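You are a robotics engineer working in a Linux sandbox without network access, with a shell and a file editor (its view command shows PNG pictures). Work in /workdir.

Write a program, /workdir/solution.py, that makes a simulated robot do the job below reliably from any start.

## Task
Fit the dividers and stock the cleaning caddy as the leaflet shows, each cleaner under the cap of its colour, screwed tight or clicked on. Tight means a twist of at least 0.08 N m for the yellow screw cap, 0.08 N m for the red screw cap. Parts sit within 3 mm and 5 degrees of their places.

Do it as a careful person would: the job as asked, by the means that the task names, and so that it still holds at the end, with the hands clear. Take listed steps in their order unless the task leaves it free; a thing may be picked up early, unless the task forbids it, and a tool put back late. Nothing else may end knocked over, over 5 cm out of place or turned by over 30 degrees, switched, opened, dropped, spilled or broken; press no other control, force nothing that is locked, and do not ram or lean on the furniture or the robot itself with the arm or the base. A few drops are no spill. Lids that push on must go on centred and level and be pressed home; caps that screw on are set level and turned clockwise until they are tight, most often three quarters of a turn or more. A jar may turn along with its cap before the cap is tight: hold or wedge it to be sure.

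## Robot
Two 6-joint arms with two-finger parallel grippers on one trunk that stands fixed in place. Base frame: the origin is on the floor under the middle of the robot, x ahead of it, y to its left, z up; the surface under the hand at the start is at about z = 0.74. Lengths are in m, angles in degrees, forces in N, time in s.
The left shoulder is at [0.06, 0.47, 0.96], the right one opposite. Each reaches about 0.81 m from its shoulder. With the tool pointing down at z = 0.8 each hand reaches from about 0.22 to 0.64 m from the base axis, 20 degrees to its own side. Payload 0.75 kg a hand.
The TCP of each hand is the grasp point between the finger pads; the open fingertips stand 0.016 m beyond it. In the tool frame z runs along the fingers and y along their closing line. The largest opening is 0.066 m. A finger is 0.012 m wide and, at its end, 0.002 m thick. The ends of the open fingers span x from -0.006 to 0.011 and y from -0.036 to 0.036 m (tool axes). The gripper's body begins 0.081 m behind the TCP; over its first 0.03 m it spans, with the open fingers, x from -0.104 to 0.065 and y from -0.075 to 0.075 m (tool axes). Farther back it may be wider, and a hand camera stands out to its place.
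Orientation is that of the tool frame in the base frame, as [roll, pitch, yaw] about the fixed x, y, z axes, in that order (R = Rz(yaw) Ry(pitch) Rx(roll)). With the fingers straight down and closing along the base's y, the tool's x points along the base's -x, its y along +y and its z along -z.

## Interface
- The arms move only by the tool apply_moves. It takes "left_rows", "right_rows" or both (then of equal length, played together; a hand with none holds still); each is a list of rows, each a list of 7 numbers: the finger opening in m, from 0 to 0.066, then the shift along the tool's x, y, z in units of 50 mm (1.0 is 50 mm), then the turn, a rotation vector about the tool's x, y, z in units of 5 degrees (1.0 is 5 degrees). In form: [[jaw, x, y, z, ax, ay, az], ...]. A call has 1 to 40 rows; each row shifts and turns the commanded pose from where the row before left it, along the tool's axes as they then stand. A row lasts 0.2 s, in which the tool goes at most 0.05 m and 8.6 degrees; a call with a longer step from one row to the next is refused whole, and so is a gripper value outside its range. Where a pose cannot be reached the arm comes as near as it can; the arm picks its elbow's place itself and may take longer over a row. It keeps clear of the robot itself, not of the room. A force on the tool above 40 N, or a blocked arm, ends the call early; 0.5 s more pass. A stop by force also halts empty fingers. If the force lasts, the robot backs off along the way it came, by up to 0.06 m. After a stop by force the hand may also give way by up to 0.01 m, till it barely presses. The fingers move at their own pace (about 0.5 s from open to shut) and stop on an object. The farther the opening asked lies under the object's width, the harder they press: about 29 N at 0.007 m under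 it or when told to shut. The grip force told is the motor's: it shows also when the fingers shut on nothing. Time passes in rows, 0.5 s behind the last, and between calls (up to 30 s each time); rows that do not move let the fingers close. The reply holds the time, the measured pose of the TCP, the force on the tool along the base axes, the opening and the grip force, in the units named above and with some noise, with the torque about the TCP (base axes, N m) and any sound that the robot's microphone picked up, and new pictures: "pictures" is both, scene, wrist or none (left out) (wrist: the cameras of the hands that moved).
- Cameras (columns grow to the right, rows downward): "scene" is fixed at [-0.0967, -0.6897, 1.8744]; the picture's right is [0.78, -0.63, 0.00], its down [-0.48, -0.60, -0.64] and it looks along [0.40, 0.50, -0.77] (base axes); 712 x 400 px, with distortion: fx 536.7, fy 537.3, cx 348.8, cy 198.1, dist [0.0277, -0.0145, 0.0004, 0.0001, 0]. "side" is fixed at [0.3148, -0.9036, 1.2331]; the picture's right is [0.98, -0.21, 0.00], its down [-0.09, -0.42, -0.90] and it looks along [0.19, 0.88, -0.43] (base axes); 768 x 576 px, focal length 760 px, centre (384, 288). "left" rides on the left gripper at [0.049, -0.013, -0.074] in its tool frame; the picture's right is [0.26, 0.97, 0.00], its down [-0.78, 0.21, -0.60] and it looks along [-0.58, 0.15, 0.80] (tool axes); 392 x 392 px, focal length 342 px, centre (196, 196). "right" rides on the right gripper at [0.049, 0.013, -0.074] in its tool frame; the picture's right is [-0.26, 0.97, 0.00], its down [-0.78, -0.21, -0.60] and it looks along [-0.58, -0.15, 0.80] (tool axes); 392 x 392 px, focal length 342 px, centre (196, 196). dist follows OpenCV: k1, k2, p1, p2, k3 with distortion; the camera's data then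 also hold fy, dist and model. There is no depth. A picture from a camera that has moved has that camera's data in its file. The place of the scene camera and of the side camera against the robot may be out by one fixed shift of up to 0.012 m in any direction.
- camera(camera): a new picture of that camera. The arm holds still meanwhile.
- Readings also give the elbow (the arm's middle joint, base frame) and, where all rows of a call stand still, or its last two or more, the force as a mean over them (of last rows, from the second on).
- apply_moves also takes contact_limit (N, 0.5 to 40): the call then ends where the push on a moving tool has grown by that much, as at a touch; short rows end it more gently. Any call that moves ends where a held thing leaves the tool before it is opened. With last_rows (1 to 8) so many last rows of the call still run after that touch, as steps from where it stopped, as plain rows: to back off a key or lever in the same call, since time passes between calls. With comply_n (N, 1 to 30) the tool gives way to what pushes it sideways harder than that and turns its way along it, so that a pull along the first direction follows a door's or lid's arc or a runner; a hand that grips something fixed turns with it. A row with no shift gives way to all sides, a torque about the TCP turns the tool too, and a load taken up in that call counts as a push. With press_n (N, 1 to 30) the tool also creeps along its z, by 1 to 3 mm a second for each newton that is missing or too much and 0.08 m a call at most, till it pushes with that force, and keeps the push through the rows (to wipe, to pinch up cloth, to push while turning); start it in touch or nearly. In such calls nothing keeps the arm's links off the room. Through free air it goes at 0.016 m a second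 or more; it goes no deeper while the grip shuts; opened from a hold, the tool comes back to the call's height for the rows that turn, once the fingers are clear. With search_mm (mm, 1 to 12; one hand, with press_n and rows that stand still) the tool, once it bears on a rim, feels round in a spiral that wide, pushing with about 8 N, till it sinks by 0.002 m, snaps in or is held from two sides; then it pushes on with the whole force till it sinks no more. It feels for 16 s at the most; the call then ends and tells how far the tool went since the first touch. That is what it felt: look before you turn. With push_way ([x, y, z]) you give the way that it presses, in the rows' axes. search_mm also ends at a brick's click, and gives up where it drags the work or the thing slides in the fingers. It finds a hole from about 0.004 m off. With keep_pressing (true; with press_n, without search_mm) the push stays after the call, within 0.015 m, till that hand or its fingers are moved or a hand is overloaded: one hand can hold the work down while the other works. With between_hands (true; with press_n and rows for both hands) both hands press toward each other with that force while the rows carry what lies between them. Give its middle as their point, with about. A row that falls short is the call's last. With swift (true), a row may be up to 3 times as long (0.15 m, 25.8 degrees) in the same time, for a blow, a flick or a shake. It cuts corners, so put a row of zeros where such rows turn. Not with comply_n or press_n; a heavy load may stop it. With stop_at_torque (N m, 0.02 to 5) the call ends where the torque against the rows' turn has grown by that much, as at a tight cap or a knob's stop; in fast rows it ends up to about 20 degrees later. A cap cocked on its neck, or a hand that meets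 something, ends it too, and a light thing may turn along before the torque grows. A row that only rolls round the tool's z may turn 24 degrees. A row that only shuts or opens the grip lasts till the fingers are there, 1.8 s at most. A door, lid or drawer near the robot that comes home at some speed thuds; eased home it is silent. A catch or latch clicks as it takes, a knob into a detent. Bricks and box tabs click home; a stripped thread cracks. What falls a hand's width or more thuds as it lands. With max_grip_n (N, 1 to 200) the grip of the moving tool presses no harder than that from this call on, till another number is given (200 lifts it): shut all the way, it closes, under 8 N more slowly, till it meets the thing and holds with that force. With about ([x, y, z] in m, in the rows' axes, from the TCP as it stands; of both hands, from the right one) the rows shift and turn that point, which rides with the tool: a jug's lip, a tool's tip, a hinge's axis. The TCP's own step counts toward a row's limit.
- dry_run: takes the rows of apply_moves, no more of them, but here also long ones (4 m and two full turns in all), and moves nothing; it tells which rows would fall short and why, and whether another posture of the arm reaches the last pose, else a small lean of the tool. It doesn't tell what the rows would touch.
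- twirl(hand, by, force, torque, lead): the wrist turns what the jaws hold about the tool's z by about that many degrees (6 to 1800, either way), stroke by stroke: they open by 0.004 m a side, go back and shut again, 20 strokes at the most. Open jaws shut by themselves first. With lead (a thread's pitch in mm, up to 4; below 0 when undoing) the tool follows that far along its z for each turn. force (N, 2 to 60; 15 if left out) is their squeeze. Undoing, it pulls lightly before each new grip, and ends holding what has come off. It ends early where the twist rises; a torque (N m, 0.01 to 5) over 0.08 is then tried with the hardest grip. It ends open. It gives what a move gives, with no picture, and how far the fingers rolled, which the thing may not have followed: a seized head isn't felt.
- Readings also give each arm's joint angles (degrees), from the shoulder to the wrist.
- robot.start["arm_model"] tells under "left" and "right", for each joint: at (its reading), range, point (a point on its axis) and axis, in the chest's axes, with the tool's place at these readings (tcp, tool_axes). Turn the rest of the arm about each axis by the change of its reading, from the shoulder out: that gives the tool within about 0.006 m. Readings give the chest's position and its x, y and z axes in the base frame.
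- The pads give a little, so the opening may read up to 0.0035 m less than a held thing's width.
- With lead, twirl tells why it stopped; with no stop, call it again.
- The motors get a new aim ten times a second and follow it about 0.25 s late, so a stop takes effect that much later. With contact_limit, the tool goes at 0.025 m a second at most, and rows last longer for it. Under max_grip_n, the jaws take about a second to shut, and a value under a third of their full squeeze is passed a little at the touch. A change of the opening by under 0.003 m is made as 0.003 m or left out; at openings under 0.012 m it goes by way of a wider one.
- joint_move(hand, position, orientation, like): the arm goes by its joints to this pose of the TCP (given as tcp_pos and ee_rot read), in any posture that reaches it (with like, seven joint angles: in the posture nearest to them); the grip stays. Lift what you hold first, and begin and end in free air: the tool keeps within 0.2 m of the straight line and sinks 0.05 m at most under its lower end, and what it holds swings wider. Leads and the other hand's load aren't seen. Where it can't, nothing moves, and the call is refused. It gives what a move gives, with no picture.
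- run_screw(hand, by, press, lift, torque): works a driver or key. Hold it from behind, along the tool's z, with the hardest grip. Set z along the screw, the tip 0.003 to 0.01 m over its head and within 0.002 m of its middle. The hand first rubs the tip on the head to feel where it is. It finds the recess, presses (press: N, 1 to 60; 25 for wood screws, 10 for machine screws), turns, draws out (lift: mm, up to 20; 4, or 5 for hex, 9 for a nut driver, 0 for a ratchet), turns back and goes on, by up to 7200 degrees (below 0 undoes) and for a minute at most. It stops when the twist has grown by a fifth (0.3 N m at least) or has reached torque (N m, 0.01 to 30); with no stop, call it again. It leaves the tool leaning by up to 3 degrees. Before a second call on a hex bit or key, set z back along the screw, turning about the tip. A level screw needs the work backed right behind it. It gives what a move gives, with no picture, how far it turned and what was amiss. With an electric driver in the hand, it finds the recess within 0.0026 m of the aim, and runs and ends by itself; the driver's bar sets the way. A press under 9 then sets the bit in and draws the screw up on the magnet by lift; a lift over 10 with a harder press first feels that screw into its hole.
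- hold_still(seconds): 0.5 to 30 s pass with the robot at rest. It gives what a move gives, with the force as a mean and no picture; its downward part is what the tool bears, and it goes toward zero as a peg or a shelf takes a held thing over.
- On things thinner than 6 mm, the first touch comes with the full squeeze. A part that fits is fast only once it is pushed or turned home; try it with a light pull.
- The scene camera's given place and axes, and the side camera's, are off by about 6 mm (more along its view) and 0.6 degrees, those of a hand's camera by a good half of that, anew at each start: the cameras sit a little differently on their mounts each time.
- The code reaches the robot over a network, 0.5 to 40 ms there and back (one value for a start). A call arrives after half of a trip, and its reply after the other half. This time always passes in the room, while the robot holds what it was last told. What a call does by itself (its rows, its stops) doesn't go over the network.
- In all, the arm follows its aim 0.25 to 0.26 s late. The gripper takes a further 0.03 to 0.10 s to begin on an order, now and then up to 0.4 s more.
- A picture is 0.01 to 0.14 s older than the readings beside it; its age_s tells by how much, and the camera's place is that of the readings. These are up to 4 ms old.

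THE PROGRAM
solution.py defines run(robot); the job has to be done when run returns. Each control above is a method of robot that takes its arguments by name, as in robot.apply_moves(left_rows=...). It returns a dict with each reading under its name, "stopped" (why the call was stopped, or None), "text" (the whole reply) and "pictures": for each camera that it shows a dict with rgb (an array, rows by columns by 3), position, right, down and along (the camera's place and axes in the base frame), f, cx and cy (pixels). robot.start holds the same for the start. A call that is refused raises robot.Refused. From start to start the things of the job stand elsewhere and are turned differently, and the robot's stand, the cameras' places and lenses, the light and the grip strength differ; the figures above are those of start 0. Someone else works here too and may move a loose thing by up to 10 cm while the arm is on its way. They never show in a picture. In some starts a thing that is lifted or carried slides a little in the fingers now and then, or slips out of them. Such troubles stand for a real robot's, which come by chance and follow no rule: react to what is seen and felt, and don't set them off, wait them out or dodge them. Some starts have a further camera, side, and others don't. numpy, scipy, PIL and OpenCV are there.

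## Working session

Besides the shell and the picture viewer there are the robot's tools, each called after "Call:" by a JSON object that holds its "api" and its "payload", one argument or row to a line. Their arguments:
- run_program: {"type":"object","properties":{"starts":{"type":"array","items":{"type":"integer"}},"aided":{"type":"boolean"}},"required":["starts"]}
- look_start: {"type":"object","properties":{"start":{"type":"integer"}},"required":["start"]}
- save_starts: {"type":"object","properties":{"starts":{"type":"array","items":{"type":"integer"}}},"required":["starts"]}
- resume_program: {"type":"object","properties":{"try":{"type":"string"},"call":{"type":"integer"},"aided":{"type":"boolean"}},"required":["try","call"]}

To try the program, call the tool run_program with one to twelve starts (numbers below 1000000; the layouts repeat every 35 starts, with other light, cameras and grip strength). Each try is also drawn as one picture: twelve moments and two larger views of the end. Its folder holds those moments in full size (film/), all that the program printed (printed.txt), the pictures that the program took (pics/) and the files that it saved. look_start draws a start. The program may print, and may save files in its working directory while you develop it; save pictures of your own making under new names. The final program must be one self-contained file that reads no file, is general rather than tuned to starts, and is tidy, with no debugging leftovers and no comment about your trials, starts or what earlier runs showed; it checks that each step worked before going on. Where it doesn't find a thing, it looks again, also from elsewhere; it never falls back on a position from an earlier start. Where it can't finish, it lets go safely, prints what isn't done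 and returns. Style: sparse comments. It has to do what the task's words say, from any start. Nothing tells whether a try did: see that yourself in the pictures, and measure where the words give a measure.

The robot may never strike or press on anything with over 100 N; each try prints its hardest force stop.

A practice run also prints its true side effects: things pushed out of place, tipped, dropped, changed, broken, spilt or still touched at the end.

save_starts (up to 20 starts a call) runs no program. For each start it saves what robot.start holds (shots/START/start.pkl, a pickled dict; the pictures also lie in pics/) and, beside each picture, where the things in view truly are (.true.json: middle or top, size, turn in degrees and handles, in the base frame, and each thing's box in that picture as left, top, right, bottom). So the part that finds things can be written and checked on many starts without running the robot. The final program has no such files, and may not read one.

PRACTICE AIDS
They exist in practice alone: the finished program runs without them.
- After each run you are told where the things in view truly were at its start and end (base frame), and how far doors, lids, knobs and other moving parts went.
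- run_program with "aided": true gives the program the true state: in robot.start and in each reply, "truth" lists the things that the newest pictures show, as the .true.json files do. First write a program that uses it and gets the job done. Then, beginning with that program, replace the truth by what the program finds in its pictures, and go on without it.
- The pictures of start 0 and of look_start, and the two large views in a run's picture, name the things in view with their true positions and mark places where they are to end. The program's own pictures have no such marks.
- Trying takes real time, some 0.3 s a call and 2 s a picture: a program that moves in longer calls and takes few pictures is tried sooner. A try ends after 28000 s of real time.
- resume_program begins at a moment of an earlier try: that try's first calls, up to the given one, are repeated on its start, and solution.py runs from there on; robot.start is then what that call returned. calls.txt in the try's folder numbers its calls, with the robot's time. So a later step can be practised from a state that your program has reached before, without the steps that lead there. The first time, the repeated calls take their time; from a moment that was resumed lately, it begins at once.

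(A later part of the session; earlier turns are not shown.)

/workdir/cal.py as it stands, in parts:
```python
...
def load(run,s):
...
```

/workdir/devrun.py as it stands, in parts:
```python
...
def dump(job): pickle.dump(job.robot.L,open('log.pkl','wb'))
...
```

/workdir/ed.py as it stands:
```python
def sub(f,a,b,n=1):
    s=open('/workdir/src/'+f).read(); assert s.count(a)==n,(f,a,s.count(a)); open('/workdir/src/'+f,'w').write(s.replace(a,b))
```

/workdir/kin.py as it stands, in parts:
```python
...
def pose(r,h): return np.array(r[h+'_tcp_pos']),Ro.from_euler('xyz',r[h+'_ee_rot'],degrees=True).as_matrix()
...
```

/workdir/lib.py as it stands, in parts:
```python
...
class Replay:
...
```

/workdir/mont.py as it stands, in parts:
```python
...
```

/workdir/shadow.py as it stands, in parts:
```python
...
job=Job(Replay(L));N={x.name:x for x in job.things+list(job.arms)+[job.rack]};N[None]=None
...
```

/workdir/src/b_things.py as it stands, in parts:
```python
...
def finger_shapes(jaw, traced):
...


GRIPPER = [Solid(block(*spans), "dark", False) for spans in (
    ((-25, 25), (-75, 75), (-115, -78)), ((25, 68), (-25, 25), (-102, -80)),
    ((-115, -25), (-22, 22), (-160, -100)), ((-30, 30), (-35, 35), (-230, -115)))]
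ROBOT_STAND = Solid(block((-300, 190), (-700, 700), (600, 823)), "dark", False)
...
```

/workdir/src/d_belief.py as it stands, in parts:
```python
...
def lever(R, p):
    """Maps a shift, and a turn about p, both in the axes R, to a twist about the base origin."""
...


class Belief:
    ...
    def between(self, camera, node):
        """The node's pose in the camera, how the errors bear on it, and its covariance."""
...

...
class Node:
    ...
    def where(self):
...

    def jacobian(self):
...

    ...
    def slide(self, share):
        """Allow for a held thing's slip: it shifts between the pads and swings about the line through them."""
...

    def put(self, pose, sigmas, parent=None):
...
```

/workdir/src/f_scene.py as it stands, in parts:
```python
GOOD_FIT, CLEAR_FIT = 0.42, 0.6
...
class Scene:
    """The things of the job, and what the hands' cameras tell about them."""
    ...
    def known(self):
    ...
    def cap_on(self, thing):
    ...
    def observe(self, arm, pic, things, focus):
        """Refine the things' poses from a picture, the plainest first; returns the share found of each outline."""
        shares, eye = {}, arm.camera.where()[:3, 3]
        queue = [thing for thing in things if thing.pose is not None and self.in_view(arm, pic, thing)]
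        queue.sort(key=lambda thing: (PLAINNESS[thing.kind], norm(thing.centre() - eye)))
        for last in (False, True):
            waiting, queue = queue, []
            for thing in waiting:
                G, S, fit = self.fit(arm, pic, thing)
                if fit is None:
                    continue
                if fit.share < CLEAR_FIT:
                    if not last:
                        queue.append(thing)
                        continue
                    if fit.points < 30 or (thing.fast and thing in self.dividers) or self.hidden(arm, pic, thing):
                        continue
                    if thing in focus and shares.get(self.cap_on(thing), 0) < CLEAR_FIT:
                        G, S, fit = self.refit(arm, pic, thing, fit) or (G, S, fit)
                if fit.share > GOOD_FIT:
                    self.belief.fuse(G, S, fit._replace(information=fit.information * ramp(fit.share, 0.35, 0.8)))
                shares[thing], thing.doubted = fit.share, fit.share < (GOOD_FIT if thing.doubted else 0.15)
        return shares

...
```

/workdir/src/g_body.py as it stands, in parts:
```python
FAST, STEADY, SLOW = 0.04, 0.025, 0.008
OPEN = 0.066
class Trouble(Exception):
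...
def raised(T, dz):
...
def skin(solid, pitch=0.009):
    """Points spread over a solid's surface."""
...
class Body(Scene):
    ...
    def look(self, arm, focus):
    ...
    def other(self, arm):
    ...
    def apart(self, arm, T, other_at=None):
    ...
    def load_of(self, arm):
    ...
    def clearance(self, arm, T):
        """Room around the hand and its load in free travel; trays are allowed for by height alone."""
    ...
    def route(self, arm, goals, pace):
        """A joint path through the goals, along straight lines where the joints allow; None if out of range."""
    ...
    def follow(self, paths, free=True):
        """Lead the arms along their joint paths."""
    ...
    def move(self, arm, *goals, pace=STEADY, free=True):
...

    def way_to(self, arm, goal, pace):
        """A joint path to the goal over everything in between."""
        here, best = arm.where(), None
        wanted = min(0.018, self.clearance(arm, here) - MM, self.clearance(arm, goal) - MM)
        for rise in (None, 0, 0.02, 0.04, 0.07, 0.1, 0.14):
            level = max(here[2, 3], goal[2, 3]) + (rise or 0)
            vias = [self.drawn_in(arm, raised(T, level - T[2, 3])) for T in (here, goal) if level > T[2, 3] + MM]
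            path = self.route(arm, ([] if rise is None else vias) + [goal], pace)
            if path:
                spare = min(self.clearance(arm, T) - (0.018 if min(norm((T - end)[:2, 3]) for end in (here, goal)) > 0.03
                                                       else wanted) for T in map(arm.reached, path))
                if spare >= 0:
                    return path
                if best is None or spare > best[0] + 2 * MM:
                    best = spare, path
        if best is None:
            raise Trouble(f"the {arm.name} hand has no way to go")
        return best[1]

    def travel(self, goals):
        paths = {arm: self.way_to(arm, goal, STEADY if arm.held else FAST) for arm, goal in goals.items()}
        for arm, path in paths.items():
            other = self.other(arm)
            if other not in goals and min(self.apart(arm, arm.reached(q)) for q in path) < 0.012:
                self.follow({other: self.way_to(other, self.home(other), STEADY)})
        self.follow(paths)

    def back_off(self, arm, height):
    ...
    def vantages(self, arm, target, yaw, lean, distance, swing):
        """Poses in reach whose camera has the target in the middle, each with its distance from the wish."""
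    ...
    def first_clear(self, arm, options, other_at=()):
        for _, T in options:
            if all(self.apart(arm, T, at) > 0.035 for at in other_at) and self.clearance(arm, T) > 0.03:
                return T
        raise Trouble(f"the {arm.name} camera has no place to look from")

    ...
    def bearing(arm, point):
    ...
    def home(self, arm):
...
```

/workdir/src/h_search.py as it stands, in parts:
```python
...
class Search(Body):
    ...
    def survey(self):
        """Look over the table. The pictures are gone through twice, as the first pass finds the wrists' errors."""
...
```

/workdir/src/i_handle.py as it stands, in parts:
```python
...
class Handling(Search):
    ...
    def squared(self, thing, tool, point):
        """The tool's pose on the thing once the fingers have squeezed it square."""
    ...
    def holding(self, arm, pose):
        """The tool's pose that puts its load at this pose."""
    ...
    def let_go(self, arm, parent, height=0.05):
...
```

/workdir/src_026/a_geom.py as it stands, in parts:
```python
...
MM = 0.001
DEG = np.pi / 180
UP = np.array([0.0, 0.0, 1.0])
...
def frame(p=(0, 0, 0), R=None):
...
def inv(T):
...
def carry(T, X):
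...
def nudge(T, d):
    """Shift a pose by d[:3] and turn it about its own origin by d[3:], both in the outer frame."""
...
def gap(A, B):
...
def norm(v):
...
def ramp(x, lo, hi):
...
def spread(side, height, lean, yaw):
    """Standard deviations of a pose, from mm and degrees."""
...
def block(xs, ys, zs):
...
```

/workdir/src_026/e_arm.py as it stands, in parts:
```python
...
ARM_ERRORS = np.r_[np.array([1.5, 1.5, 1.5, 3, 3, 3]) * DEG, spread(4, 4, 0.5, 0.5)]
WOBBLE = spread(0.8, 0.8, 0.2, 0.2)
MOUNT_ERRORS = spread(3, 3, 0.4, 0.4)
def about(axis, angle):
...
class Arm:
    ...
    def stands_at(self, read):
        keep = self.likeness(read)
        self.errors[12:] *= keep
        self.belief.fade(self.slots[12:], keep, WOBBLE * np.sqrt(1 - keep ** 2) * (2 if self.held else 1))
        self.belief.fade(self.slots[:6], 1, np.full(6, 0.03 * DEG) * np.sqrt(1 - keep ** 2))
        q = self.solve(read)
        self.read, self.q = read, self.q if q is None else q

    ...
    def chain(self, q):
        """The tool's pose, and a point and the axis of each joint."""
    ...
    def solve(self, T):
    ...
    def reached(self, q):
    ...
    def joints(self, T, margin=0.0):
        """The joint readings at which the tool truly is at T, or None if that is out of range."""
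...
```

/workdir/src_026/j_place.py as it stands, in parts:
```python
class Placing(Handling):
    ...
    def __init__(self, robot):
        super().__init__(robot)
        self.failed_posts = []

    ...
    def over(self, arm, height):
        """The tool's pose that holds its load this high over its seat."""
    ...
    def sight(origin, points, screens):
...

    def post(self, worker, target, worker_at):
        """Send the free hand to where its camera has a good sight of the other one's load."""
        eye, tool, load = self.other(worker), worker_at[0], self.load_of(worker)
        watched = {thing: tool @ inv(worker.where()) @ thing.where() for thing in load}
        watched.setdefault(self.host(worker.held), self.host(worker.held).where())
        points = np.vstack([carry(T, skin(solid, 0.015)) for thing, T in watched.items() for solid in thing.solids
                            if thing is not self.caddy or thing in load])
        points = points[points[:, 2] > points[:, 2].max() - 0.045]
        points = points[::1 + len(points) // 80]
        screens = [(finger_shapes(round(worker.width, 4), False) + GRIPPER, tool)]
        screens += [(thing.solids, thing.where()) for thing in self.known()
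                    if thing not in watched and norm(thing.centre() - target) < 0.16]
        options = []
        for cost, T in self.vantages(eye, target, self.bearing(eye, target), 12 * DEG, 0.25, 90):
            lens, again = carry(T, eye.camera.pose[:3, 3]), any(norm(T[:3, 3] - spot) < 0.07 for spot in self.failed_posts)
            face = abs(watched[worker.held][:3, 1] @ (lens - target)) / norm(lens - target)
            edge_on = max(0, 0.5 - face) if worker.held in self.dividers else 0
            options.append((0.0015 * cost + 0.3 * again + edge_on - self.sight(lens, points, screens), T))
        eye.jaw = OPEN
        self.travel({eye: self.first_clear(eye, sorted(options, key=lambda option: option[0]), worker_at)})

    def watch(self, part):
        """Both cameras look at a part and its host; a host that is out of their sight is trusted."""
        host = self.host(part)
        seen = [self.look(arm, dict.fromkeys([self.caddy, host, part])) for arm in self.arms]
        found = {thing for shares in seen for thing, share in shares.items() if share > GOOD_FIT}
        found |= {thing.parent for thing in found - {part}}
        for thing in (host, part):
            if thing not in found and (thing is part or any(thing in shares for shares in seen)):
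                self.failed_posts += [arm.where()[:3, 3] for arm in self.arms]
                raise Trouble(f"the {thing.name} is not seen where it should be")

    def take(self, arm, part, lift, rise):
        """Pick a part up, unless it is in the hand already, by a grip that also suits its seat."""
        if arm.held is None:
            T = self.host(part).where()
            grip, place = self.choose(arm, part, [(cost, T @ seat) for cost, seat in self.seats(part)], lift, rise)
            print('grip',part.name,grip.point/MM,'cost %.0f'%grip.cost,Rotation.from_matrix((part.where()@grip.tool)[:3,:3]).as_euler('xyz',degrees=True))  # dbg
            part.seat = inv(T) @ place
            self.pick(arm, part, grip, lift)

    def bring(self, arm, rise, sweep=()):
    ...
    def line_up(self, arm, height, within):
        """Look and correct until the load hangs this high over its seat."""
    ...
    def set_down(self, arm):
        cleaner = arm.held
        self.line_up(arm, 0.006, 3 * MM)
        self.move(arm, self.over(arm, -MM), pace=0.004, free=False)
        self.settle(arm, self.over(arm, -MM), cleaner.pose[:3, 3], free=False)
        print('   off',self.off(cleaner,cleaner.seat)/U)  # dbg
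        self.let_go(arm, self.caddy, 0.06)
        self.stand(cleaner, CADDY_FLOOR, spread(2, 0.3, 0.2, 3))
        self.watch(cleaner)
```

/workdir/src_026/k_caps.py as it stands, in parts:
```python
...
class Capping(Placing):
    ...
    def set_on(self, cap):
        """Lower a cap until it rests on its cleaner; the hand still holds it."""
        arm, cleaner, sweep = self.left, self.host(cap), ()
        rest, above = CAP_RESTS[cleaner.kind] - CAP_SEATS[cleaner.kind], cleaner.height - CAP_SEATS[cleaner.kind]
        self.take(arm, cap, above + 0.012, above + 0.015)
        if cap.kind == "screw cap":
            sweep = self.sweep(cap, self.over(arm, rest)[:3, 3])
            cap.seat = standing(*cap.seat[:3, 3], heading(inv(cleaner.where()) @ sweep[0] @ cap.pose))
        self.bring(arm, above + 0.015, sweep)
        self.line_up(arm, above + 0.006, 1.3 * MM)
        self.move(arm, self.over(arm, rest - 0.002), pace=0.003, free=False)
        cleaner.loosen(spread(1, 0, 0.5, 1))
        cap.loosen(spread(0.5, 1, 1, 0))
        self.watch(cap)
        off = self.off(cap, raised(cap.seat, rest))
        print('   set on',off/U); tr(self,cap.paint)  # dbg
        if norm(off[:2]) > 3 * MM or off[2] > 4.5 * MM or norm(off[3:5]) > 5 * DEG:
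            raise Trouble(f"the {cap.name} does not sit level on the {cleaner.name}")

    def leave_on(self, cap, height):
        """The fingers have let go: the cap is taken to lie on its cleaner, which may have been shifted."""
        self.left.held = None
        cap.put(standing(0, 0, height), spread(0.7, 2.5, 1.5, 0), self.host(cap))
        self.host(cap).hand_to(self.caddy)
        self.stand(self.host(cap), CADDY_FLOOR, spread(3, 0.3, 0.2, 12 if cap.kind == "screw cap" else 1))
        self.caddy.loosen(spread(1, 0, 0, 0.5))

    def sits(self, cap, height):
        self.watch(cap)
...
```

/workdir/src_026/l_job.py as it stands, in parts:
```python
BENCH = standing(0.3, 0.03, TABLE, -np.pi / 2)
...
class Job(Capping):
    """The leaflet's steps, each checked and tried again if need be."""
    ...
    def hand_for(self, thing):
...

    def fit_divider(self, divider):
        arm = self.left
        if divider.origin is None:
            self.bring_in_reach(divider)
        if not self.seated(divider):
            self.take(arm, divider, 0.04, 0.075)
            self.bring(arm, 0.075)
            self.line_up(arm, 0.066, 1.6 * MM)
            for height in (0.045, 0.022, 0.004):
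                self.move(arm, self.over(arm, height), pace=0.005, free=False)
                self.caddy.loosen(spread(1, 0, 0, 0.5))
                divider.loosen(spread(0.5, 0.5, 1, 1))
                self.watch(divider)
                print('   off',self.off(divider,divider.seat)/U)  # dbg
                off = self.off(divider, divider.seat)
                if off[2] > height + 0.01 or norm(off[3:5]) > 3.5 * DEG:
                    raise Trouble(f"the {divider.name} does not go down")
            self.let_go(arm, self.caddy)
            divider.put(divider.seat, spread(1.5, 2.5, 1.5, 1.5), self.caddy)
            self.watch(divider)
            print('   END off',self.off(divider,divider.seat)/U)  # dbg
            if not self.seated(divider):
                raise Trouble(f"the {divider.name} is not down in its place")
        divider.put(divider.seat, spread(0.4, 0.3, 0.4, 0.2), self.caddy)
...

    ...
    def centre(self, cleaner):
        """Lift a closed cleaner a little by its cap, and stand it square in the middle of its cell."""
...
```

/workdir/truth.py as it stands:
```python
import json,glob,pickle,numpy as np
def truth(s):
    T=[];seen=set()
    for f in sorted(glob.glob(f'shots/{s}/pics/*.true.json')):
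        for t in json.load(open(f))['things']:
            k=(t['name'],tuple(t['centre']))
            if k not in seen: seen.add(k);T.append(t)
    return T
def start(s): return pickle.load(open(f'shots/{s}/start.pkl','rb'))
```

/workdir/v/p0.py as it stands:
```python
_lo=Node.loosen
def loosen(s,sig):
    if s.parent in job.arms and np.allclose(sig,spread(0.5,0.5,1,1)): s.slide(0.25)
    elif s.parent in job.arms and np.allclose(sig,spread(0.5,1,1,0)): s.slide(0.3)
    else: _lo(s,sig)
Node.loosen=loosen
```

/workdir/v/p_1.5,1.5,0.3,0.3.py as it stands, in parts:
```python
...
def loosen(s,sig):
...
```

```bash
cd /workdir && (cat v/p0.py; cat <<'E'
WOBBLE[:]=spread(2.2,2.2,.4,.4)
REC=[]
_ob=Scene.observe
def ob(s,arm,pic,things,focus):
    sh=_ob(s,arm,pic,things,focus)
    J=arm.jacobian();T=arm.where();M=np.linalg.solve(lever(np.eye(3),T[:3,3]),J)
    REC.append((arm.name,globals().get('n',0),arm.q.copy(),T,M@s.belief.P@M.T,arm.held and arm.held.name,arm.errors.copy(),getattr(arm,'way',None),{k.name:v for k,v in sh.items()}))
    return sh
Scene.observe=ob
import atexit;atexit.register(lambda:pickle.dump(REC,open('v/rec.pkl','wb')))
E
) > v/pR.py; export OMP_NUM_THREADS=1; PATCH=v/pR.py python3 shadow.py 026 >/dev/null; cat > t20.py <<'E'
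from lib import *
from scipy.optimize import least_squares
R=pickle.load(open('v/rec.pkl','rb'));L=pickle.load(open('runs/026_start27/log.pkl','rb'));job=Job(Replay(L))
for arm in job.arms:
    D=[];last=None
    for r in R[16:]:
        if r[0]==arm.name and r[8].get('caddy',0)>0.6 and r[1]>30:
            if last is not None and norm(r[2]-last)<0.05: D[-1]=r
            else: D.append(r)
            last=r[2]
    def grav(q):
        T,p,a=arm.chain(q);m=[(0.8,(p[1]+p[2])/2,1),(1.0,(p[2]+p[3])/2,2),(0.9,(p[3]+T[:3,3])/2,5)]
        return np.array([sum(np.cross(c-p[j],-UP*9.81*w)@a[j] for w,c,k in m if k>=j) for j in range(6)])
    G=np.array([grav(r[2]) for r in D]);Q=np.array([r[2] for r in D]);print(arm.name,len(D),'q sd',Q.std(0)/DEG,'grav sd',G.std(0))
    W=[np.linalg.inv(np.linalg.cholesky(r[4]+np.diag(spread(.7,.7,.1,.1)**2))) for r in D]
    for name,use in (('offsets',(0,0,0)),('gain',(1,0,0)),('grav',(0,1,0)),('tool',(0,0,1)),('gain+tool',(1,0,1)),('all',(1,1,1))):
        def res(x,raw=False):
            out=[]
            for r,g,w in zip(D,G,W):
                q=r[2]+x[:6]+use[0]*x[12:18]*(r[2]-Q.mean(0))+use[1]*x[18:24]*(g-G.mean(0))
                T=nudge(frame(arm.shoulder),x[6:12])@frame(-arm.shoulder)@arm.chain(q)[0]@nudge(np.eye(4),use[2]*x[24:30])
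                d=gap(T,r[3]);out.append(d/U if raw else w@d)
            return np.array(out) if raw else np.r_[np.concatenate(out),x/np.r_[ARM_ERRORS,np.full(6,.02),np.full(6,.02),spread(3,3,1,1)]]
        s=least_squares(res,np.zeros(30),x_scale=0.01,loss='soft_l1');e=res(s.x,True)
        print('  %-10s cost %.0f rms'%(name,s.cost),np.sqrt((e**2).mean(0)),'gain%',s.x[12:18]*100,'grav',s.x[18:24]/DEG)
        if name=='offsets': print('    offs',s.x[:6]/DEG,s.x[6:12]/U)
E
python3 t20.py
```

```text
left 67 q sd [ 12.32  13.22  24.14  20.31  18.18  59.12] grav sd [  0.00   1.32   0.34   0.13   0.10   0.00]
  offsets    cost 97 rms [  0.89   1.09   1.36   0.25   0.22   0.20] gain% [  0.00   0.00   0.00   0.00   0.00   0.00] grav [  0.00   0.00   0.00   0.00   0.00   0.00]
    offs [ -0.70   0.29   0.03  -0.00  -0.27  -0.75] [ -0.14  -0.17   0.21   0.11  -0.18   0.07]
  gain       cost 89 rms [  0.95   1.18   1.18   0.26   0.22   0.16] gain% [ -0.19  -0.71  -0.74  -0.47  -0.33   0.02] grav [  0.00   0.00   0.00   0.00   0.00   0.00]
  grav       cost 89 rms [  0.95   1.25   1.10   0.24   0.22   0.20] gain% [  0.00   0.00  -0.00  -0.00  -0.00   0.00] grav [  0.00  -0.01   0.33   0.42  -0.81   0.00]
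  tool       cost 84 rms [  0.77   1.15   1.07   0.25   0.21   0.18] gain% [ -0.00   0.00  -0.00  -0.00  -0.00   0.00] grav [ -0.00   0.00   0.00  -0.00   0.00  -0.00]
  gain+tool  cost 80 rms [  0.82   1.20   0.99   0.26   0.20   0.15] gain% [  0.17  -0.34  -0.49  -0.37  -0.14   0.06] grav [ -0.00   0.00   0.00   0.00   0.00   0.00]
  all        cost 77 rms [  0.81   1.05   0.94   0.25   0.20   0.15] gain% [  0.14  -1.65  -0.18  -0.43   0.03   0.03] grav [ -0.00   0.18   0.00   0.00  -0.26   0.00]
right 29 q sd [ 21.63  16.19  28.14  20.13  18.08  74.24] grav sd [  0.00   1.62   0.32   0.21   0.13   0.00]
  offsets    cost 50 rms [  1.72   1.29   1.29   0.26   0.17   0.18] gain% [  0.00   0.00   0.00   0.00   0.00   0.00] grav [  0.00   0.00   0.00   0.00   0.00   0.00]
    offs [  1.36  -0.19  -0.28  -2.60  -2.57   5.43] [  3.24   2.66  -2.35  -0.18   0.28   0.11]
  gain       cost 46 rms [  1.72   1.51   1.17   0.25   0.17   0.18] gain% [ -0.55  -0.61  -0.35   0.02  -0.23   0.08] grav [  0.00   0.00   0.00   0.00   0.00   0.00]
  grav       cost 49 rms [  1.75   1.24   1.30   0.26   0.17   0.18] gain% [  0.00   0.00   0.00   0.00   0.00   0.00] grav [  0.00  -0.01   0.02   0.05  -0.21   0.00]
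  tool       cost 39 rms [  1.30   1.52   0.97   0.26   0.13   0.19] gain% [  0.00  -0.00  -0.00  -0.00  -0.00   0.00] grav [  0.00  -0.00  -0.00   0.00   0.00   0.00]
  gain+tool  cost 37 rms [  1.30   1.59   0.96   0.26   0.13   0.17] gain% [ -0.23  -0.34  -0.12  -0.13  -0.14   0.05] grav [ -0.00   0.00   0.00   0.00  -0.00   0.00]
  all        cost 37 rms [  1.31   1.55   0.96   0.27   0.13   0.17] gain% [ -0.19  -0.82  -0.20  -0.00  -0.22   0.06] grav [ -0.00   0.05  -0.10   0.09  -0.11  -0.00]
```

```bash
cd /workdir && python3 - <<'E'
from ed import sub
sub('e_arm.py','WOBBLE = spread(0.8, 0.8, 0.2, 0.2)','WOBBLE = spread(1.35, 1.35, 0.27, 0.27)')
sub('e_arm.py','(2 if self.held else 1)','(1.4 if self.held else 1)')
s=open('src/j_place.py').read()
a=s.index('    def post(');b=s.index('    def take(')
s=s[:a]+'''    def post(self, worker, target, worker_at):
        """Send the free hand to where its camera has a good sight of the other one's load, from a fresh side."""
        eye, tool, load, part = self.other(worker), worker_at[0], self.load_of(worker), worker.held
        watched = {thing: tool @ inv(worker.where()) @ thing.where() for thing in load}
        if part in self.caps:
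            watched[self.host(part)] = self.host(part).where()
        points = np.vstack([carry(T, skin(solid, 0.015)) for thing, T in watched.items() for solid in thing.solids])
        points = points[points[:, 2] > points[:, 2].max() - 0.045]
        points = points[::1 + len(points) // 80]
        foot = carry(watched.get(self.caddy, self.caddy.where()), MM * np.array(block((-104, 0, 104), (-69, 69), (0, 62))))
        screens = [(finger_shapes(round(worker.width, 4), False) + GRIPPER, tool), ([ROBOT_STAND], np.eye(4))]
        near = [(thing.solids, thing.where()) for thing in self.known()
                if thing not in watched and norm(thing.centre() - target) < 0.16]
        options = []
        for cost, T in self.vantages(eye, target, self.bearing(eye, target), 12 * DEG, 0.25, 90):
            lens = carry(T, eye.camera.pose[:3, 3])
            side = (lens - target) / norm(lens - target)
            stale = max([ramp(side @ used, 0.7, 0.95) for used in self.sides[-2:]], default=0)
            edge_on = max(0, 0.5 - abs(watched[part][:3, 1] @ side)) if part in self.dividers else 0
            flat = max(0, (0.35 if part in self.caps else 0.55) - side[2])
            seen = self.sight(lens, points, screens + near) + 0.6 * self.sight(lens, foot, screens)
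            options.append((0.0015 * cost + 0.4 * stale + edge_on + 1.5 * flat - seen, T))
        eye.jaw = OPEN
        self.travel({eye: self.first_clear(eye, sorted(options, key=lambda option: option[0]), worker_at)})
        side = eye.camera.where()[:3, 3] - target
        self.sides.append(side / norm(side))
        print('   post az %.0f dip %.0f dist %.2f'%(np.arctan2(side[1],side[0])/DEG,np.arcsin(self.sides[-1][2])/DEG,norm(side)))  # dbg

    def watch(self, part):
        """Both cameras look at a part and its host; a host that is out of their sight is trusted."""
        host = self.host(part)
        seen = [self.look(arm, [self.caddy, host, part]) for arm in self.arms]
        found = {thing for shares in seen for thing, share in shares.items() if share > GOOD_FIT}
        found |= {thing.parent for thing in found - {part}}
        for thing in (host, part):
            if thing not in found and (thing is part or any(thing in shares for shares in seen)):
                raise Trouble(f"the {thing.name} is not seen where it should be")

'''+s[b:]
s=s.replace("self.failed_posts = []","self.sides = []")
s=s.replace('''        self.let_go(arm, self.caddy, 0.06)
''','''        self.caddy.loosen(spread(1, 0, 0, 0.5))
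        self.let_go(arm, self.caddy, 0.06)
''')
open('src/j_place.py','w').write(s)
sub('l_job.py','self.failed_posts = []','self.sides = []')
sub('k_caps.py','cap.loosen(spread(0.5, 1, 1, 0))','cap.slide(0.3)')
sub('l_job.py','''    def fit_divider(self, divider):''','''    def lead_in(self, divider):
        """Dip one end into its guide, clear of the wall, and slide it up to the wall so that the other end clears."""
        end, seat = np.sign(inv(divider.pose)[0, 3]) or 1, self.caddy.where() @ divider.seat
        return [self.holding(self.left, seat @ frame((end * along * MM, 0, height * MM), about(1, end * dip * MM / divider.half[0])))
                for height, along, dip in ((72, -3.5, 6), (58, -3.5, 6), (58, 2, 6), (47, 2.5, 3))]

    def fit_divider(self, divider):''')
sub('l_job.py','''            self.take(arm, divider, 0.04, 0.075)
            self.bring(arm, 0.075)
            self.line_up(arm, 0.066, 1.6 * MM)
            for height in (0.045, 0.022, 0.004):
                self.move(arm, self.over(arm, height), pace=0.005, free=False)
                self.caddy.loosen(spread(1, 0, 0, 0.5))
                divider.loosen(spread(0.5, 0.5, 1, 1))
''','''            self.take(arm, divider, 0.04, 0.078)
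            self.bring(arm, 0.078)
            self.line_up(arm, 0.072, 1.8 * MM)
            for height, way in ((0.042, self.lead_in(divider)), (0.022, ()), (0.004, ())):
                self.move(arm, *way, self.over(arm, height), pace=0.004, free=False)
                self.caddy.loosen(spread(2 if way else 1, 0, 0, 0.7))
                divider.slide(0.25)
''')
sub('l_job.py','divider.put(divider.seat, spread(1.5, 2.5, 1.5, 1.5), self.caddy)','divider.put(divider.seat, spread(1, 2.5, 1.2, 0.7), self.caddy)')
sub('l_job.py','''            self.bring(arm, 0.075)
            self.line_up(arm, 0.073, 3.5 * MM)
            self.move(arm, self.over(arm, 0.007), pace=0.012)
''','''            self.bring(arm, 0.075)
            self.watch(cleaner)
            self.bring(arm, 0.075)
            self.line_up(arm, 0.073, 3 * MM)
            self.move(arm, self.over(arm, 0.007), pace=0.012)
            self.caddy.loosen(spread(1, 0, 0, 0.5))
''')
E
cat > t21.py <<'E'
# dry geometry: which posts are chosen for every step, with things at nominal places
from lib import *
import io,contextlib
L=pickle.load(open('runs/026_start27/log.pkl','rb'));job=Job(Replay(L))
with contextlib.redirect_stdout(io.StringIO()): job.survey()
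job.caddy.pose=BENCH.copy()
def travel(goals):
    for arm,T in goals.items():
        path=job.way_to(arm,T,FAST);o=job.other(arm)
        ap=min(job.apart(arm,arm.reached(q)) for q in path)
        if ap<0.012: print('      CLOSE',arm.name,ap)
        arm.q=path[-1];arm.read=arm.chain(arm.q)[0]
job.travel=travel
def pick(arm,thing,grip,lift):
    arm.q=arm.joints(raised(thing.where()@grip.tool,lift),-5*DEG);arm.read=arm.chain(arm.q)[0]
    thing.parent=arm;thing.pose=inv(job.squared(thing,grip.tool,grip.point));arm.held=thing;arm.width=grip.width
job.pick=pick
for th in job.dividers+job.caps: th.pose[0,3]-=0.05
for th in job.cleaners: th.pose[0,3]-=0.05
for part in job.dividers+job.cleaners+[x for p in zip(job.caps,job.cleaners) for x in p]:
    arm=job.left if part.parent is job.caddy else job.hand_for(part);job.sides=[];t=time.time()
    rise=0.007 if part.parent is job.caddy else 0.03 if part in job.caps else 0.075
    job.take(arm,part,0.03,rise)
    for k in range(2): job.bring(arm,rise)
    if part in job.dividers: print('   lead in',job.route(arm,job.lead_in(part),0.004) is not None)
    arm.held=None;part.parent=job.host(part);part.pose=part.seat;arm.width=OPEN;print('   %.1fs'%(time.time()-t))
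E
OMP_NUM_THREADS=1 python3 t21.py | paste -sd' ' | sed 's/grip /\ngrip /g' | tr -s ' ' | cut -c1-230
```

```text
grip long divider [ 70.00 0.00 45.00] cost 38 [166.74 19.53 86.24] post az -143 dip 42 dist 0.29 CLOSE right 0.006560930794455563 post az -38 dip 42 dist 0.29 lead in True 1.2s 
grip short divider 1 [ 18.00 0.00 45.00] cost 20 [173.92 19.89 88.95] post az -114 dip 42 dist 0.38 post az -68 dip 32 dist 0.29 lead in True 1.3s 
grip short divider 2 [ 32.00 0.00 45.00] cost 4 [179.47 0.09 -89.00] post az -95 dip 32 dist 0.29 post az -141 dip 42 dist 0.33 lead in True 1.0s 
grip yellow bottle [ 0.00 0.00 75.00] cost 37 [-179.97 20.07 -90.90] post az 93 dip 42 dist 0.37 post az 153 dip 42 dist 0.32 1.7s 
grip blue can [ 0.00 0.00 88.00] cost 2 [179.72 0.44 -150.00] post az 44 dip 42 dist 0.37 CLOSE left -0.06322488571429205 post az -168 dip 32 dist 0.33 1.5s 
grip orange can [ 0.00 0.00 88.00] cost 7 [179.85 0.05 -135.00] post az 54 dip 32 dist 0.37 CLOSE left -0.02847756971624501 post az -171 dip 32 dist 0.33 1.2s 
grip green shaker [ 0.00 0.00 76.00] cost 15 [-179.98 9.96 -150.00] post az 41 dip 42 dist 0.37 CLOSE left -0.07187337161643287 post az -156 dip 32 dist 0.38 1.8s 
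grip purple shaker [ 0.00 0.00 76.00] cost 5 [-179.95 -0.04 -135.00] post az 67 dip 42 dist 0.37 CLOSE left -0.023191602776319674 post az -175 dip 32 dist 0.29 1.8s 
grip red bottle [ 0.00 0.00 80.00] cost 8 [-179.91 0.12 179.48] post az 167 dip 32 dist 0.29 CLOSE left -0.03480632001136577 post az 49 dip 42 dist 0.32 1.6s 
grip yellow cap [ 0.00 0.00 13.30] cost 1 [-179.99 0.05 165.00] post az -156 dip 32 dist 0.29 CLOSE right 0.006219800847956251 post az -65 dip 22 dist 0.29 0.9s 
grip yellow bottle [ 0.00 0.00 111.60] cost 1 [180.00 0.00 120.00] post az -68 dip 42 dist 0.38 post az -126 dip 32 dist 0.29 0.7s 
grip blue cap [ 0.00 0.00 22.26] cost 6 [179.94 5.03 135.00] post az -54 dip 32 dist 0.33 post az -113 dip 22 dist 0.25 1.3s 
grip blue can [ 0.00 0.00 122.26] cost 0 [180.00 0.00 120.00] post az -86 dip 42 dist 0.38 post az -144 dip 32 dist 0.29 1.2s 
grip orange cap [ 0.00 0.00 22.26] cost 1 [-179.99 -0.05 150.00] post az 166 dip 42 dist 0.37 CLOSE right -0.052363187376369115 post az -57 dip 22 dist 0.29 1.6s 
grip orange can [ 0.00 0.00 122.26] cost 0 [180.00 0.00 120.00] post az -89 dip 42 dist 0.38 post az -148 dip 32 dist 0.29 1.4s 
grip green cap [ 0.00 0.00 12.00] cost 0 [-179.99 0.08 150.00] post az -62 dip 42 dist 0.38 CLOSE right 0.006950122984534228 post az -119 dip 22 dist 0.29 1.3s 
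grip green shaker [ 0.00 0.00 98.30] cost 0 [180.00 0.00 120.00] post az -77 dip 42 dist 0.38 post az -120 dip 32 dist 0.29 1.0s 
grip purple cap [ 0.00 0.00 12.00] cost 0 [-179.98 0.06 135.00] post az -123 dip 32 dist 0.33 post az 178 dip 22 dist 0.29 1.9s 
grip purple shaker [ 0.00 0.00 98.30] cost 9 [180.00 5.00 135.00] CLOSE right -0.015027769938529896 post az -79 dip 41 dist 0.33 CLOSE right -0.008204287611549115 post az 176 dip 42 dist 0.37 1.6s 
grip red cap [ 0.00 0.00 13.30] cost 1 [-179.98 -0.01 150.00] post az -65 dip 22 dist 0.29 CLOSE right -0.0932725687103104 post az 160 dip 22 dist 0.32 2.0s 
grip red bottle [ 0.00 0.00 111.60] cost 5 [180.00 0.00 135.00] CLOSE right -0.06318741543004466 post az -53 dip 42 dist 0.38 post az -111 dip 32 dist 0.29 1.7s
```

```bash
cd /workdir && python3 - <<'E'
from ed import sub
sub('j_place.py','''            options.append((0.0015 * cost + 0.4 * stale + edge_on + 1.5 * flat - seen, T))
''','''            remote = 2 * max(0, norm(lens - target) - 0.25) + 0.25 * ramp(lens[0], 0.19, 0.09)
            options.append((0.0015 * cost + 0.4 * stale + edge_on + 1.5 * flat + remote - seen, T))
''')
sub('g_body.py','''        paths = {arm: self.way_to(arm, goal, STEADY if arm.held else FAST) for arm, goal in goals.items()}
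        for arm, path in paths.items():
            other = self.other(arm)
            if other not in goals and min(self.apart(arm, arm.reached(q)) for q in path) < 0.012:
                self.follow({other: self.way_to(other, self.home(other), STEADY)})
        self.follow(paths)
''','''        """Go to the goals. Where the other arm is in the way, go round by the arm's own side, or send that one home."""
        paths = {arm: self.way_to(arm, goal) for arm, goal in goals.items()}
        for arm, goal in goals.items() if len(goals) == 1 else ():
            if self.brushes(arm, paths[arm]) and self.apart(arm, goal) > 0.02:
                detour = self.way_to(arm, self.home(arm))
                if not self.brushes(arm, detour):
                    self.follow({arm: detour})
                    paths[arm] = self.way_to(arm, goal)
            if self.brushes(arm, paths[arm]):
                self.follow({self.other(arm): self.way_to(self.other(arm), self.home(self.other(arm)))})
        self.follow(paths)

    def brushes(self, arm, path):
        return min(self.apart(arm, arm.reached(q)) for q in path) < min(0.012, self.apart(arm, arm.where()) - MM)
''')
sub('g_body.py','''    def way_to(self, arm, goal, pace):
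        """A joint path to the goal over everything in between."""
        here, best = arm.where(), None
''','''    def way_to(self, arm, goal):
        """A joint path to the goal over everything in between."""
        here, pace, best = arm.where(), STEADY if arm.held else FAST, None
''')
s=open('t21.py').read()
a=s.index('def travel');b=s.index('def pick')
s=s[:a]+'''def follow(paths,free=True):
    for arm,path in paths.items():
        if norm(arm.reached(path[-1])[:3,3]-job.home(arm)[:3,3])<0.01: print('HOME',arm.name)
        arm.q=path[-1];arm.read=arm.chain(arm.q)[0]
job.follow=follow
'''+s[b:]
open('t21.py','w').write(s)
E
OMP_NUM_THREADS=1 python3 t21.py | paste -sd' ' | sed 's/grip /\ngrip /g' | tr -s ' ' | sed 's/\[[^]]*\]//g' | cut -c1-230
```

```text
grip long divider  cost 38  post az -36 dip 32 dist 0.25 post az -128 dip 41 dist 0.29 lead in True 1.2s 
grip short divider 1  cost 20  post az -98 dip 32 dist 0.29 post az -68 dip 32 dist 0.29 lead in True 1.2s 
grip short divider 2  cost 4  post az -95 dip 32 dist 0.29 post az -95 dip 32 dist 0.29 lead in True 1.0s 
grip yellow bottle  cost 37  post az 92 dip 32 dist 0.32 post az 137 dip 32 dist 0.29 1.7s 
grip blue can  cost 2  post az 44 dip 42 dist 0.37 HOME left post az -168 dip 32 dist 0.33 1.5s 
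grip orange can  cost 7  post az 54 dip 32 dist 0.37 post az 114 dip 32 dist 0.32 1.2s 
grip green shaker  cost 15  post az 54 dip 32 dist 0.32 HOME left HOME right post az -171 dip 32 dist 0.33 2.0s 
grip purple shaker  cost 5  post az 67 dip 42 dist 0.37 HOME left HOME right post az -175 dip 32 dist 0.29 2.0s 
grip red bottle  cost 8  post az 122 dip 32 dist 0.29 post az 49 dip 42 dist 0.32 1.6s 
grip yellow cap  cost 1  post az -65 dip 22 dist 0.29 HOME right post az -170 dip 22 dist 0.25 1.0s 
grip yellow bottle  cost 1  post az -111 dip 32 dist 0.29 post az -66 dip 32 dist 0.33 0.7s 
grip blue cap  cost 6  post az -113 dip 22 dist 0.25 post az -54 dip 32 dist 0.33 1.3s 
grip blue can  cost 0  HOME right post az -114 dip 32 dist 0.29 post az -56 dip 42 dist 0.38 1.2s 
grip orange cap  cost 1  post az -87 dip 22 dist 0.25 HOME right post az -147 dip 22 dist 0.25 1.6s 
grip orange can  cost 0  post az -118 dip 32 dist 0.29 post az -59 dip 42 dist 0.38 1.4s 
grip green cap  cost 0  post az -75 dip 32 dist 0.29 post az -119 dip 22 dist 0.29 1.1s 
grip green shaker  cost 0  post az -105 dip 32 dist 0.29 post az -47 dip 42 dist 0.38 0.9s 
grip purple cap  cost 0  post az -93 dip 32 dist 0.29 HOME left HOME right post az -167 dip 22 dist 0.29 1.9s 
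grip purple shaker  cost 9  HOME right post az -79 dip 41 dist 0.33 post az -79 dip 42 dist 0.33 1.5s 
grip red cap  cost 1  post az -80 dip 22 dist 0.25 post az -36 dip 32 dist 0.33 1.7s 
grip red bottle  cost 5  HOME right post az -96 dip 32 dist 0.29 HOME right post az -36 dip 32 dist 0.33 1.6s
```

```bash
cd /workdir && python3 - <<'E'
from ed import sub
sub('j_place.py','0.25 * ramp(lens[0], 0.19, 0.09)','0.4 * ramp(lens[0], 0.19, 0.04)')
sub('g_body.py','''        for _, T in options:
            if all(self.apart(arm, T, at) > 0.035 for at in other_at) and self.clearance(arm, T) > 0.03:
                return T
''','''        """The first pose that has room, and a way to it past the other hand at each of these poses."""
        for _, T in options:
            way = [(frame(f * (self.home(arm) - T)[:3, 3]) @ T, 0.035 - 0.05 * f) for f in (0, 0.2, 0.4)]
            if all(self.apart(arm, P, at) > gap for at in other_at for P, gap in way) and self.clearance(arm, T) > 0.03:
                return T
'''.replace('> gap for','> least for').replace('P, gap in','P, least in'))
E
OMP_NUM_THREADS=1 python3 t21.py | paste -sd' ' | sed 's/grip /\ngrip /g' | tr -s ' ' | sed 's/\[[^]]*\]//g' | cut -c1-230
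```

```text
grip long divider  cost 38  post az -36 dip 32 dist 0.25 post az -128 dip 41 dist 0.29 lead in True 1.6s 
grip short divider 1  cost 20  post az -98 dip 32 dist 0.29 post az -68 dip 32 dist 0.29 lead in True 1.7s 
grip short divider 2  cost 4  post az -95 dip 32 dist 0.29 post az -95 dip 32 dist 0.29 lead in True 1.3s 
grip yellow bottle  cost 37  post az 92 dip 32 dist 0.32 post az 137 dip 32 dist 0.29 2.3s 
grip blue can  cost 2  post az 44 dip 42 dist 0.37 HOME left post az 177 dip 32 dist 0.29 2.0s 
grip orange can  cost 7  post az 54 dip 32 dist 0.37 post az 114 dip 32 dist 0.32 1.6s 
grip green shaker  cost 15  post az 54 dip 32 dist 0.32 post az 54 dip 32 dist 0.32 2.3s 
grip purple shaker  cost 5  post az 67 dip 42 dist 0.37 post az 35 dip 32 dist 0.37 2.3s 
grip red bottle  cost 8  post az 122 dip 32 dist 0.29 post az 49 dip 42 dist 0.32 2.0s 
grip yellow cap  cost 1  post az -65 dip 22 dist 0.29 HOME right post az -156 dip 32 dist 0.29 1.3s 
grip yellow bottle  cost 1  post az -111 dip 32 dist 0.29 post az -66 dip 32 dist 0.33 0.9s 
grip blue cap  cost 6  post az -113 dip 22 dist 0.25 post az -54 dip 32 dist 0.33 1.7s 
grip blue can  cost 0  HOME right post az -114 dip 32 dist 0.29 post az -56 dip 42 dist 0.38 1.5s 
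grip orange cap  cost 1  post az -87 dip 22 dist 0.25 HOME right post az -147 dip 22 dist 0.25 2.1s 
grip orange can  cost 0  post az -118 dip 32 dist 0.29 post az -59 dip 42 dist 0.38 1.9s 
grip green cap  cost 0  post az -75 dip 32 dist 0.29 post az -119 dip 22 dist 0.29 1.6s 
grip green shaker  cost 0  post az -105 dip 32 dist 0.29 post az -47 dip 42 dist 0.38 1.3s 
grip purple cap  cost 0  post az -93 dip 32 dist 0.29 HOME left HOME right post az -123 dip 32 dist 0.33 2.7s 
grip purple shaker  cost 9  post az -79 dip 42 dist 0.33 post az -79 dip 42 dist 0.33 2.0s 
grip red cap  cost 1  post az -80 dip 22 dist 0.25 post az -36 dip 32 dist 0.33 2.3s 
grip red bottle  cost 5  HOME right post az -96 dip 32 dist 0.29 HOME right post az -36 dip 32 dist 0.33 2.0s
```

```bash
cd /workdir && python3 - <<'E'
from ed import sub
sub('f_scene.py','''                    if thing in focus and shares.get(self.cap_on(thing), 0) < CLEAR_FIT:
''','''                    if thing in [self.cap_on(sought) or sought for sought in focus]:
''')
E
export OMP_NUM_THREADS=1; PATCH=v/p0.py python3 shadow.py 026; grep -E "refit" v/shadow_026.txt | cut -c1-200; rm -rf src_027; cp -r src src_027; python3 build.py devrun.py x1.py
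```

```text
held div         n   26  median 1.0  p90 2.0  max 2.6  >2.5: 2
held cleaner     n   31  median 1.1  p90 2.1  max 5.6  >2.5: 2
held cap         n   22  median 0.9  p90 1.7  max 5.2  >2.5: 2
resting cleaner  n  903  median 0.8  p90 1.5  max 9.6  >2.5: 3
resting cap      n  513  median 0.3  p90 0.6  max 2.5  >2.5: 0
refits 12 44s
   refit blue can 0.16 -> 0.81 [ -6.08  21.54  12.74  -0.52  -0.02   0.64]
   refit blue can 0.50 -> 0.85 [ -9.13   5.85   3.86  -0.34  -0.21   0.91]
   refit short divider 1 0.58 -> 1.00 [  2.68  -2.45  -1.28   3.79   2.74   1.62]
   refit purple cap 0.02 -> 0.70 [ 10.01  29.78  17.06  -0.11   0.35  -0.68]
   refit blue cap 0.03 -> 0.97 [ 13.36  28.32  14.96   0.03   0.30  -0.62]
   refit caddy 0.56 -> 0.83 [ -0.57  -1.01   4.47  -0.19  -0.38  -0.11]
   refit caddy 0.36 -> 0.88 [  0.30   1.66   5.69  -0.11   0.20   0.01]
   refit yellow bottle 0.17 -> 0.64 [ -1.58  -2.97  -5.65   5.78  -2.11  -0.10]
   refit yellow bottle 0.28 -> 0.62 [  2.08  -7.25  -5.48  -0.19  -0.66   0.91]
   refit yellow bottle 0.16 -> 0.81 [ -0.80   2.48   3.59  -0.22  -1.14   1.12]
   refit caddy 0.35 -> 0.67 [ -0.05   0.92   2.08  -0.05  -0.68   0.20]
   refit green cap 0.45 -> 0.98 [  0.02   2.05  -0.98 -12.85  -1.97  -0.82]
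2060 lines
```

Call:
{"api": "run_program", "payload": {
  "starts": [43],
  "aided": true
}}

```text
start 43: the program ran to its end; ended at 127 s after 124 calls; force stops 0; side effects: none; picture: runs/027_start43/film.png
truly, at the start (base frame, m): cleaning caddy middle [0.505, -0.108, 0.771], turned -140.0 degrees; long divider middle [0.668, 0.17, 0.772], turned -90.0 degrees; short divider middle [0.628, 0.17, 0.772], turned -90.0 degrees; short divider middle [0.588, 0.17, 0.772], turned -90.0 degrees; yellow bottle middle [0.492, -0.455, 0.8], turned -90.0 degrees; blue can middle [0.492, -0.295, 0.807], turned -90.0 degrees; orange can middle [0.588, -0.375, 0.807], turned -90.0 degrees; green shaker middle [0.588, -0.455, 0.792], turned -90.0 degrees; purple shaker middle [0.588, -0.295, 0.792], turned -90.0 degrees; red bottle middle [0.492, -0.375, 0.8], turned -90.0 degrees; yellow screw cap middle [0.434, 0.318, 0.749], turned 131.0 degrees; blue spray cap middle [0.526, 0.092, 0.76], turned -90.0 degrees; orange spray cap middle [0.448, 0.248, 0.76], turned -90.0 degrees; green shaker lid middle [0.526, 0.17, 0.751], turned -90.0 degrees; purple shaker lid middle [0.448, 0.092, 0.751], turned -90.0 degrees; red screw cap middle [0.526, 0.248, 0.753], turned -90.0 degrees
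truly, at the end (base frame, m): cleaning caddy middle [0.297, 0.03, 0.771], turned -90.0 degrees; long divider middle [0.668, 0.17, 0.772], turned -90.0 degrees; short divider middle [0.628, 0.17, 0.772], turned -90.0 degrees; short divider middle [0.588, 0.17, 0.772], turned -90.0 degrees; yellow bottle middle [0.492, -0.455, 0.8], turned -90.0 degrees; blue can middle [0.492, -0.295, 0.807], turned -90.0 degrees; orange can middle [0.588, -0.375, 0.807], turned -90.0 degrees; green shaker middle [0.588, -0.455, 0.792], turned -90.0 degrees; purple shaker middle [0.588, -0.295, 0.792], turned -90.0 degrees; red bottle middle [0.492, -0.375, 0.8], turned -90.0 degrees; yellow screw cap middle [0.434, 0.318, 0.749], turned 131.0 degrees; blue spray cap middle [0.526, 0.092, 0.76], turned -90.0 degrees; orange spray cap middle [0.448, 0.248, 0.76], turned -90.0 degrees; green shaker lid middle [0.526, 0.17, 0.751], turned -90.0 degrees; purple shaker lid middle [0.448, 0.092, 0.751], turned -90.0 degrees; red screw cap middle [0.526, 0.248, 0.753], turned -90.0 degrees
4  -0.18  -0.18] sag [ -0.17   0.62   0.32  -0.03  -0.05  -0.20]
[103] 108s joint_move  r [0.2024, -0.0751, 1.0426] w0.0659 g0.1 F[2.2, 4.2, 2.0]  
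[104] 109s 1  r [0.2024, -0.0751, 1.0425] w0.0659 g0.1 F[2.3, 4.2, 2.0]  
[105] 110s 1  r [0.1985, -0.0748, 1.0179] w0.0659 g0.1 F[-0.5, 1.4, 0.4]  
   [106] right sees purple_cap:0.97 blue_cap:1.00 orange_cap:0.97 green_cap:0.96 yellow_cap:0.65 red_cap:0.95 caddy:0.61 short_divi:0.75
[107] 112s 9  l [0.4844, 0.2033, 0.995] w0.0659 g0.1 F[3.9, -2.1, 0.3]  
   [108] left sees red_cap:0.89 green_cap:0.76 purple_cap:0.82 blue_cap:0.86 short_divi:0.86 short_divi:0.78 long_divid:0.96
grip long divider [ 70.00   0.00  45.00] cost 38 [167.59  19.82  86.03]
[109] 115s 9  l [0.6721, 0.2446, 0.8437] w0.0659 g0.0 F[-7.5, 2.1, -0.3]  
   [110] left sees purple_sha:0.72 short_divi:0.24 long_divid:0.36
trouble: the long divider is not where it was
      TRUE long divider [0.668, 0.17, 0.772] yaw=-90.0 tilt=0 foot_top_z=[0.744, 0.8]
=== fit_divider long divider False call 111 t 115.2
[112] 116s 1  l [0.6728, 0.2437, 0.8447] w0.0659 g0.0 F[-8.6, 1.8, -0.3]  
[113] 118s 5  l [0.6599, 0.247, 0.9005] w0.0659 g0.1 F[7.0, -1.3, -0.7]  
        miss [ -2.70  -0.10  -4.03   0.02   0.42  -0.20] sag [ -0.11   1.01  -0.91  -0.46   0.41   0.55]
[114] 118s joint_move  l [0.6572, 0.2466, 0.8942] w0.0659 g0.1 F[6.8, -1.1, 0.9]  
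[115] 119s 1  l [0.6573, 0.2465, 0.8942] w0.0659 g0.1 F[6.5, -1.5, 0.8]  
[116] 120s 1  r [0.1979, -0.0747, 1.0168] w0.0659 g0.1 F[0.1, 0.7, 2.3]  
[117] 121s 3  r [0.1968, -0.075, 1.0467] w0.0659 g0.1 F[-0.6, -1.7, -3.1]  
        miss [ -1.18  -0.07  -0.09   0.01  -0.00  -0.21] sag [ -0.09   0.45   0.56  -0.03  -0.09  -0.13]
[118] 122s joint_move  r [0.1971, -0.0744, 1.0455] w0.0659 g0.0 F[1.5, 3.9, 2.3]  
[119] 122s 1  r [0.1971, -0.0744, 1.0454] w0.0659 g0.1 F[1.6, 4.6, 1.0]  
[120] 125s 10  l [0.2875, 0.3277, 0.9951] w0.0659 g0.0 F[2.8, -1.7, 0.5]  
[121] 127s 7  r [0.2969, -0.3287, 1.0048] w0.0659 g0.1 F[2.5, 1.8, 0.6]  
JUDGE caddy [0.297, 0.03, 0.771] -90.0 est [  0.30   0.03   0.77] -90.09042178416226
UNDONE ['fit the long divider', 'fit the short divider 1', 'fit the short divider 2', 'stock the yellow bottle', 'stock the blue can', 'stock the orange can', 'stock the green shaker', 'stock the purple shaker', 'stock the red bottle', 'close the yellow bottle', 'close the blue can', 'close the orange can', 'close the green shaker', 'close the purple shaker', 'close the red bottle', 'check the stocked caddy']
```

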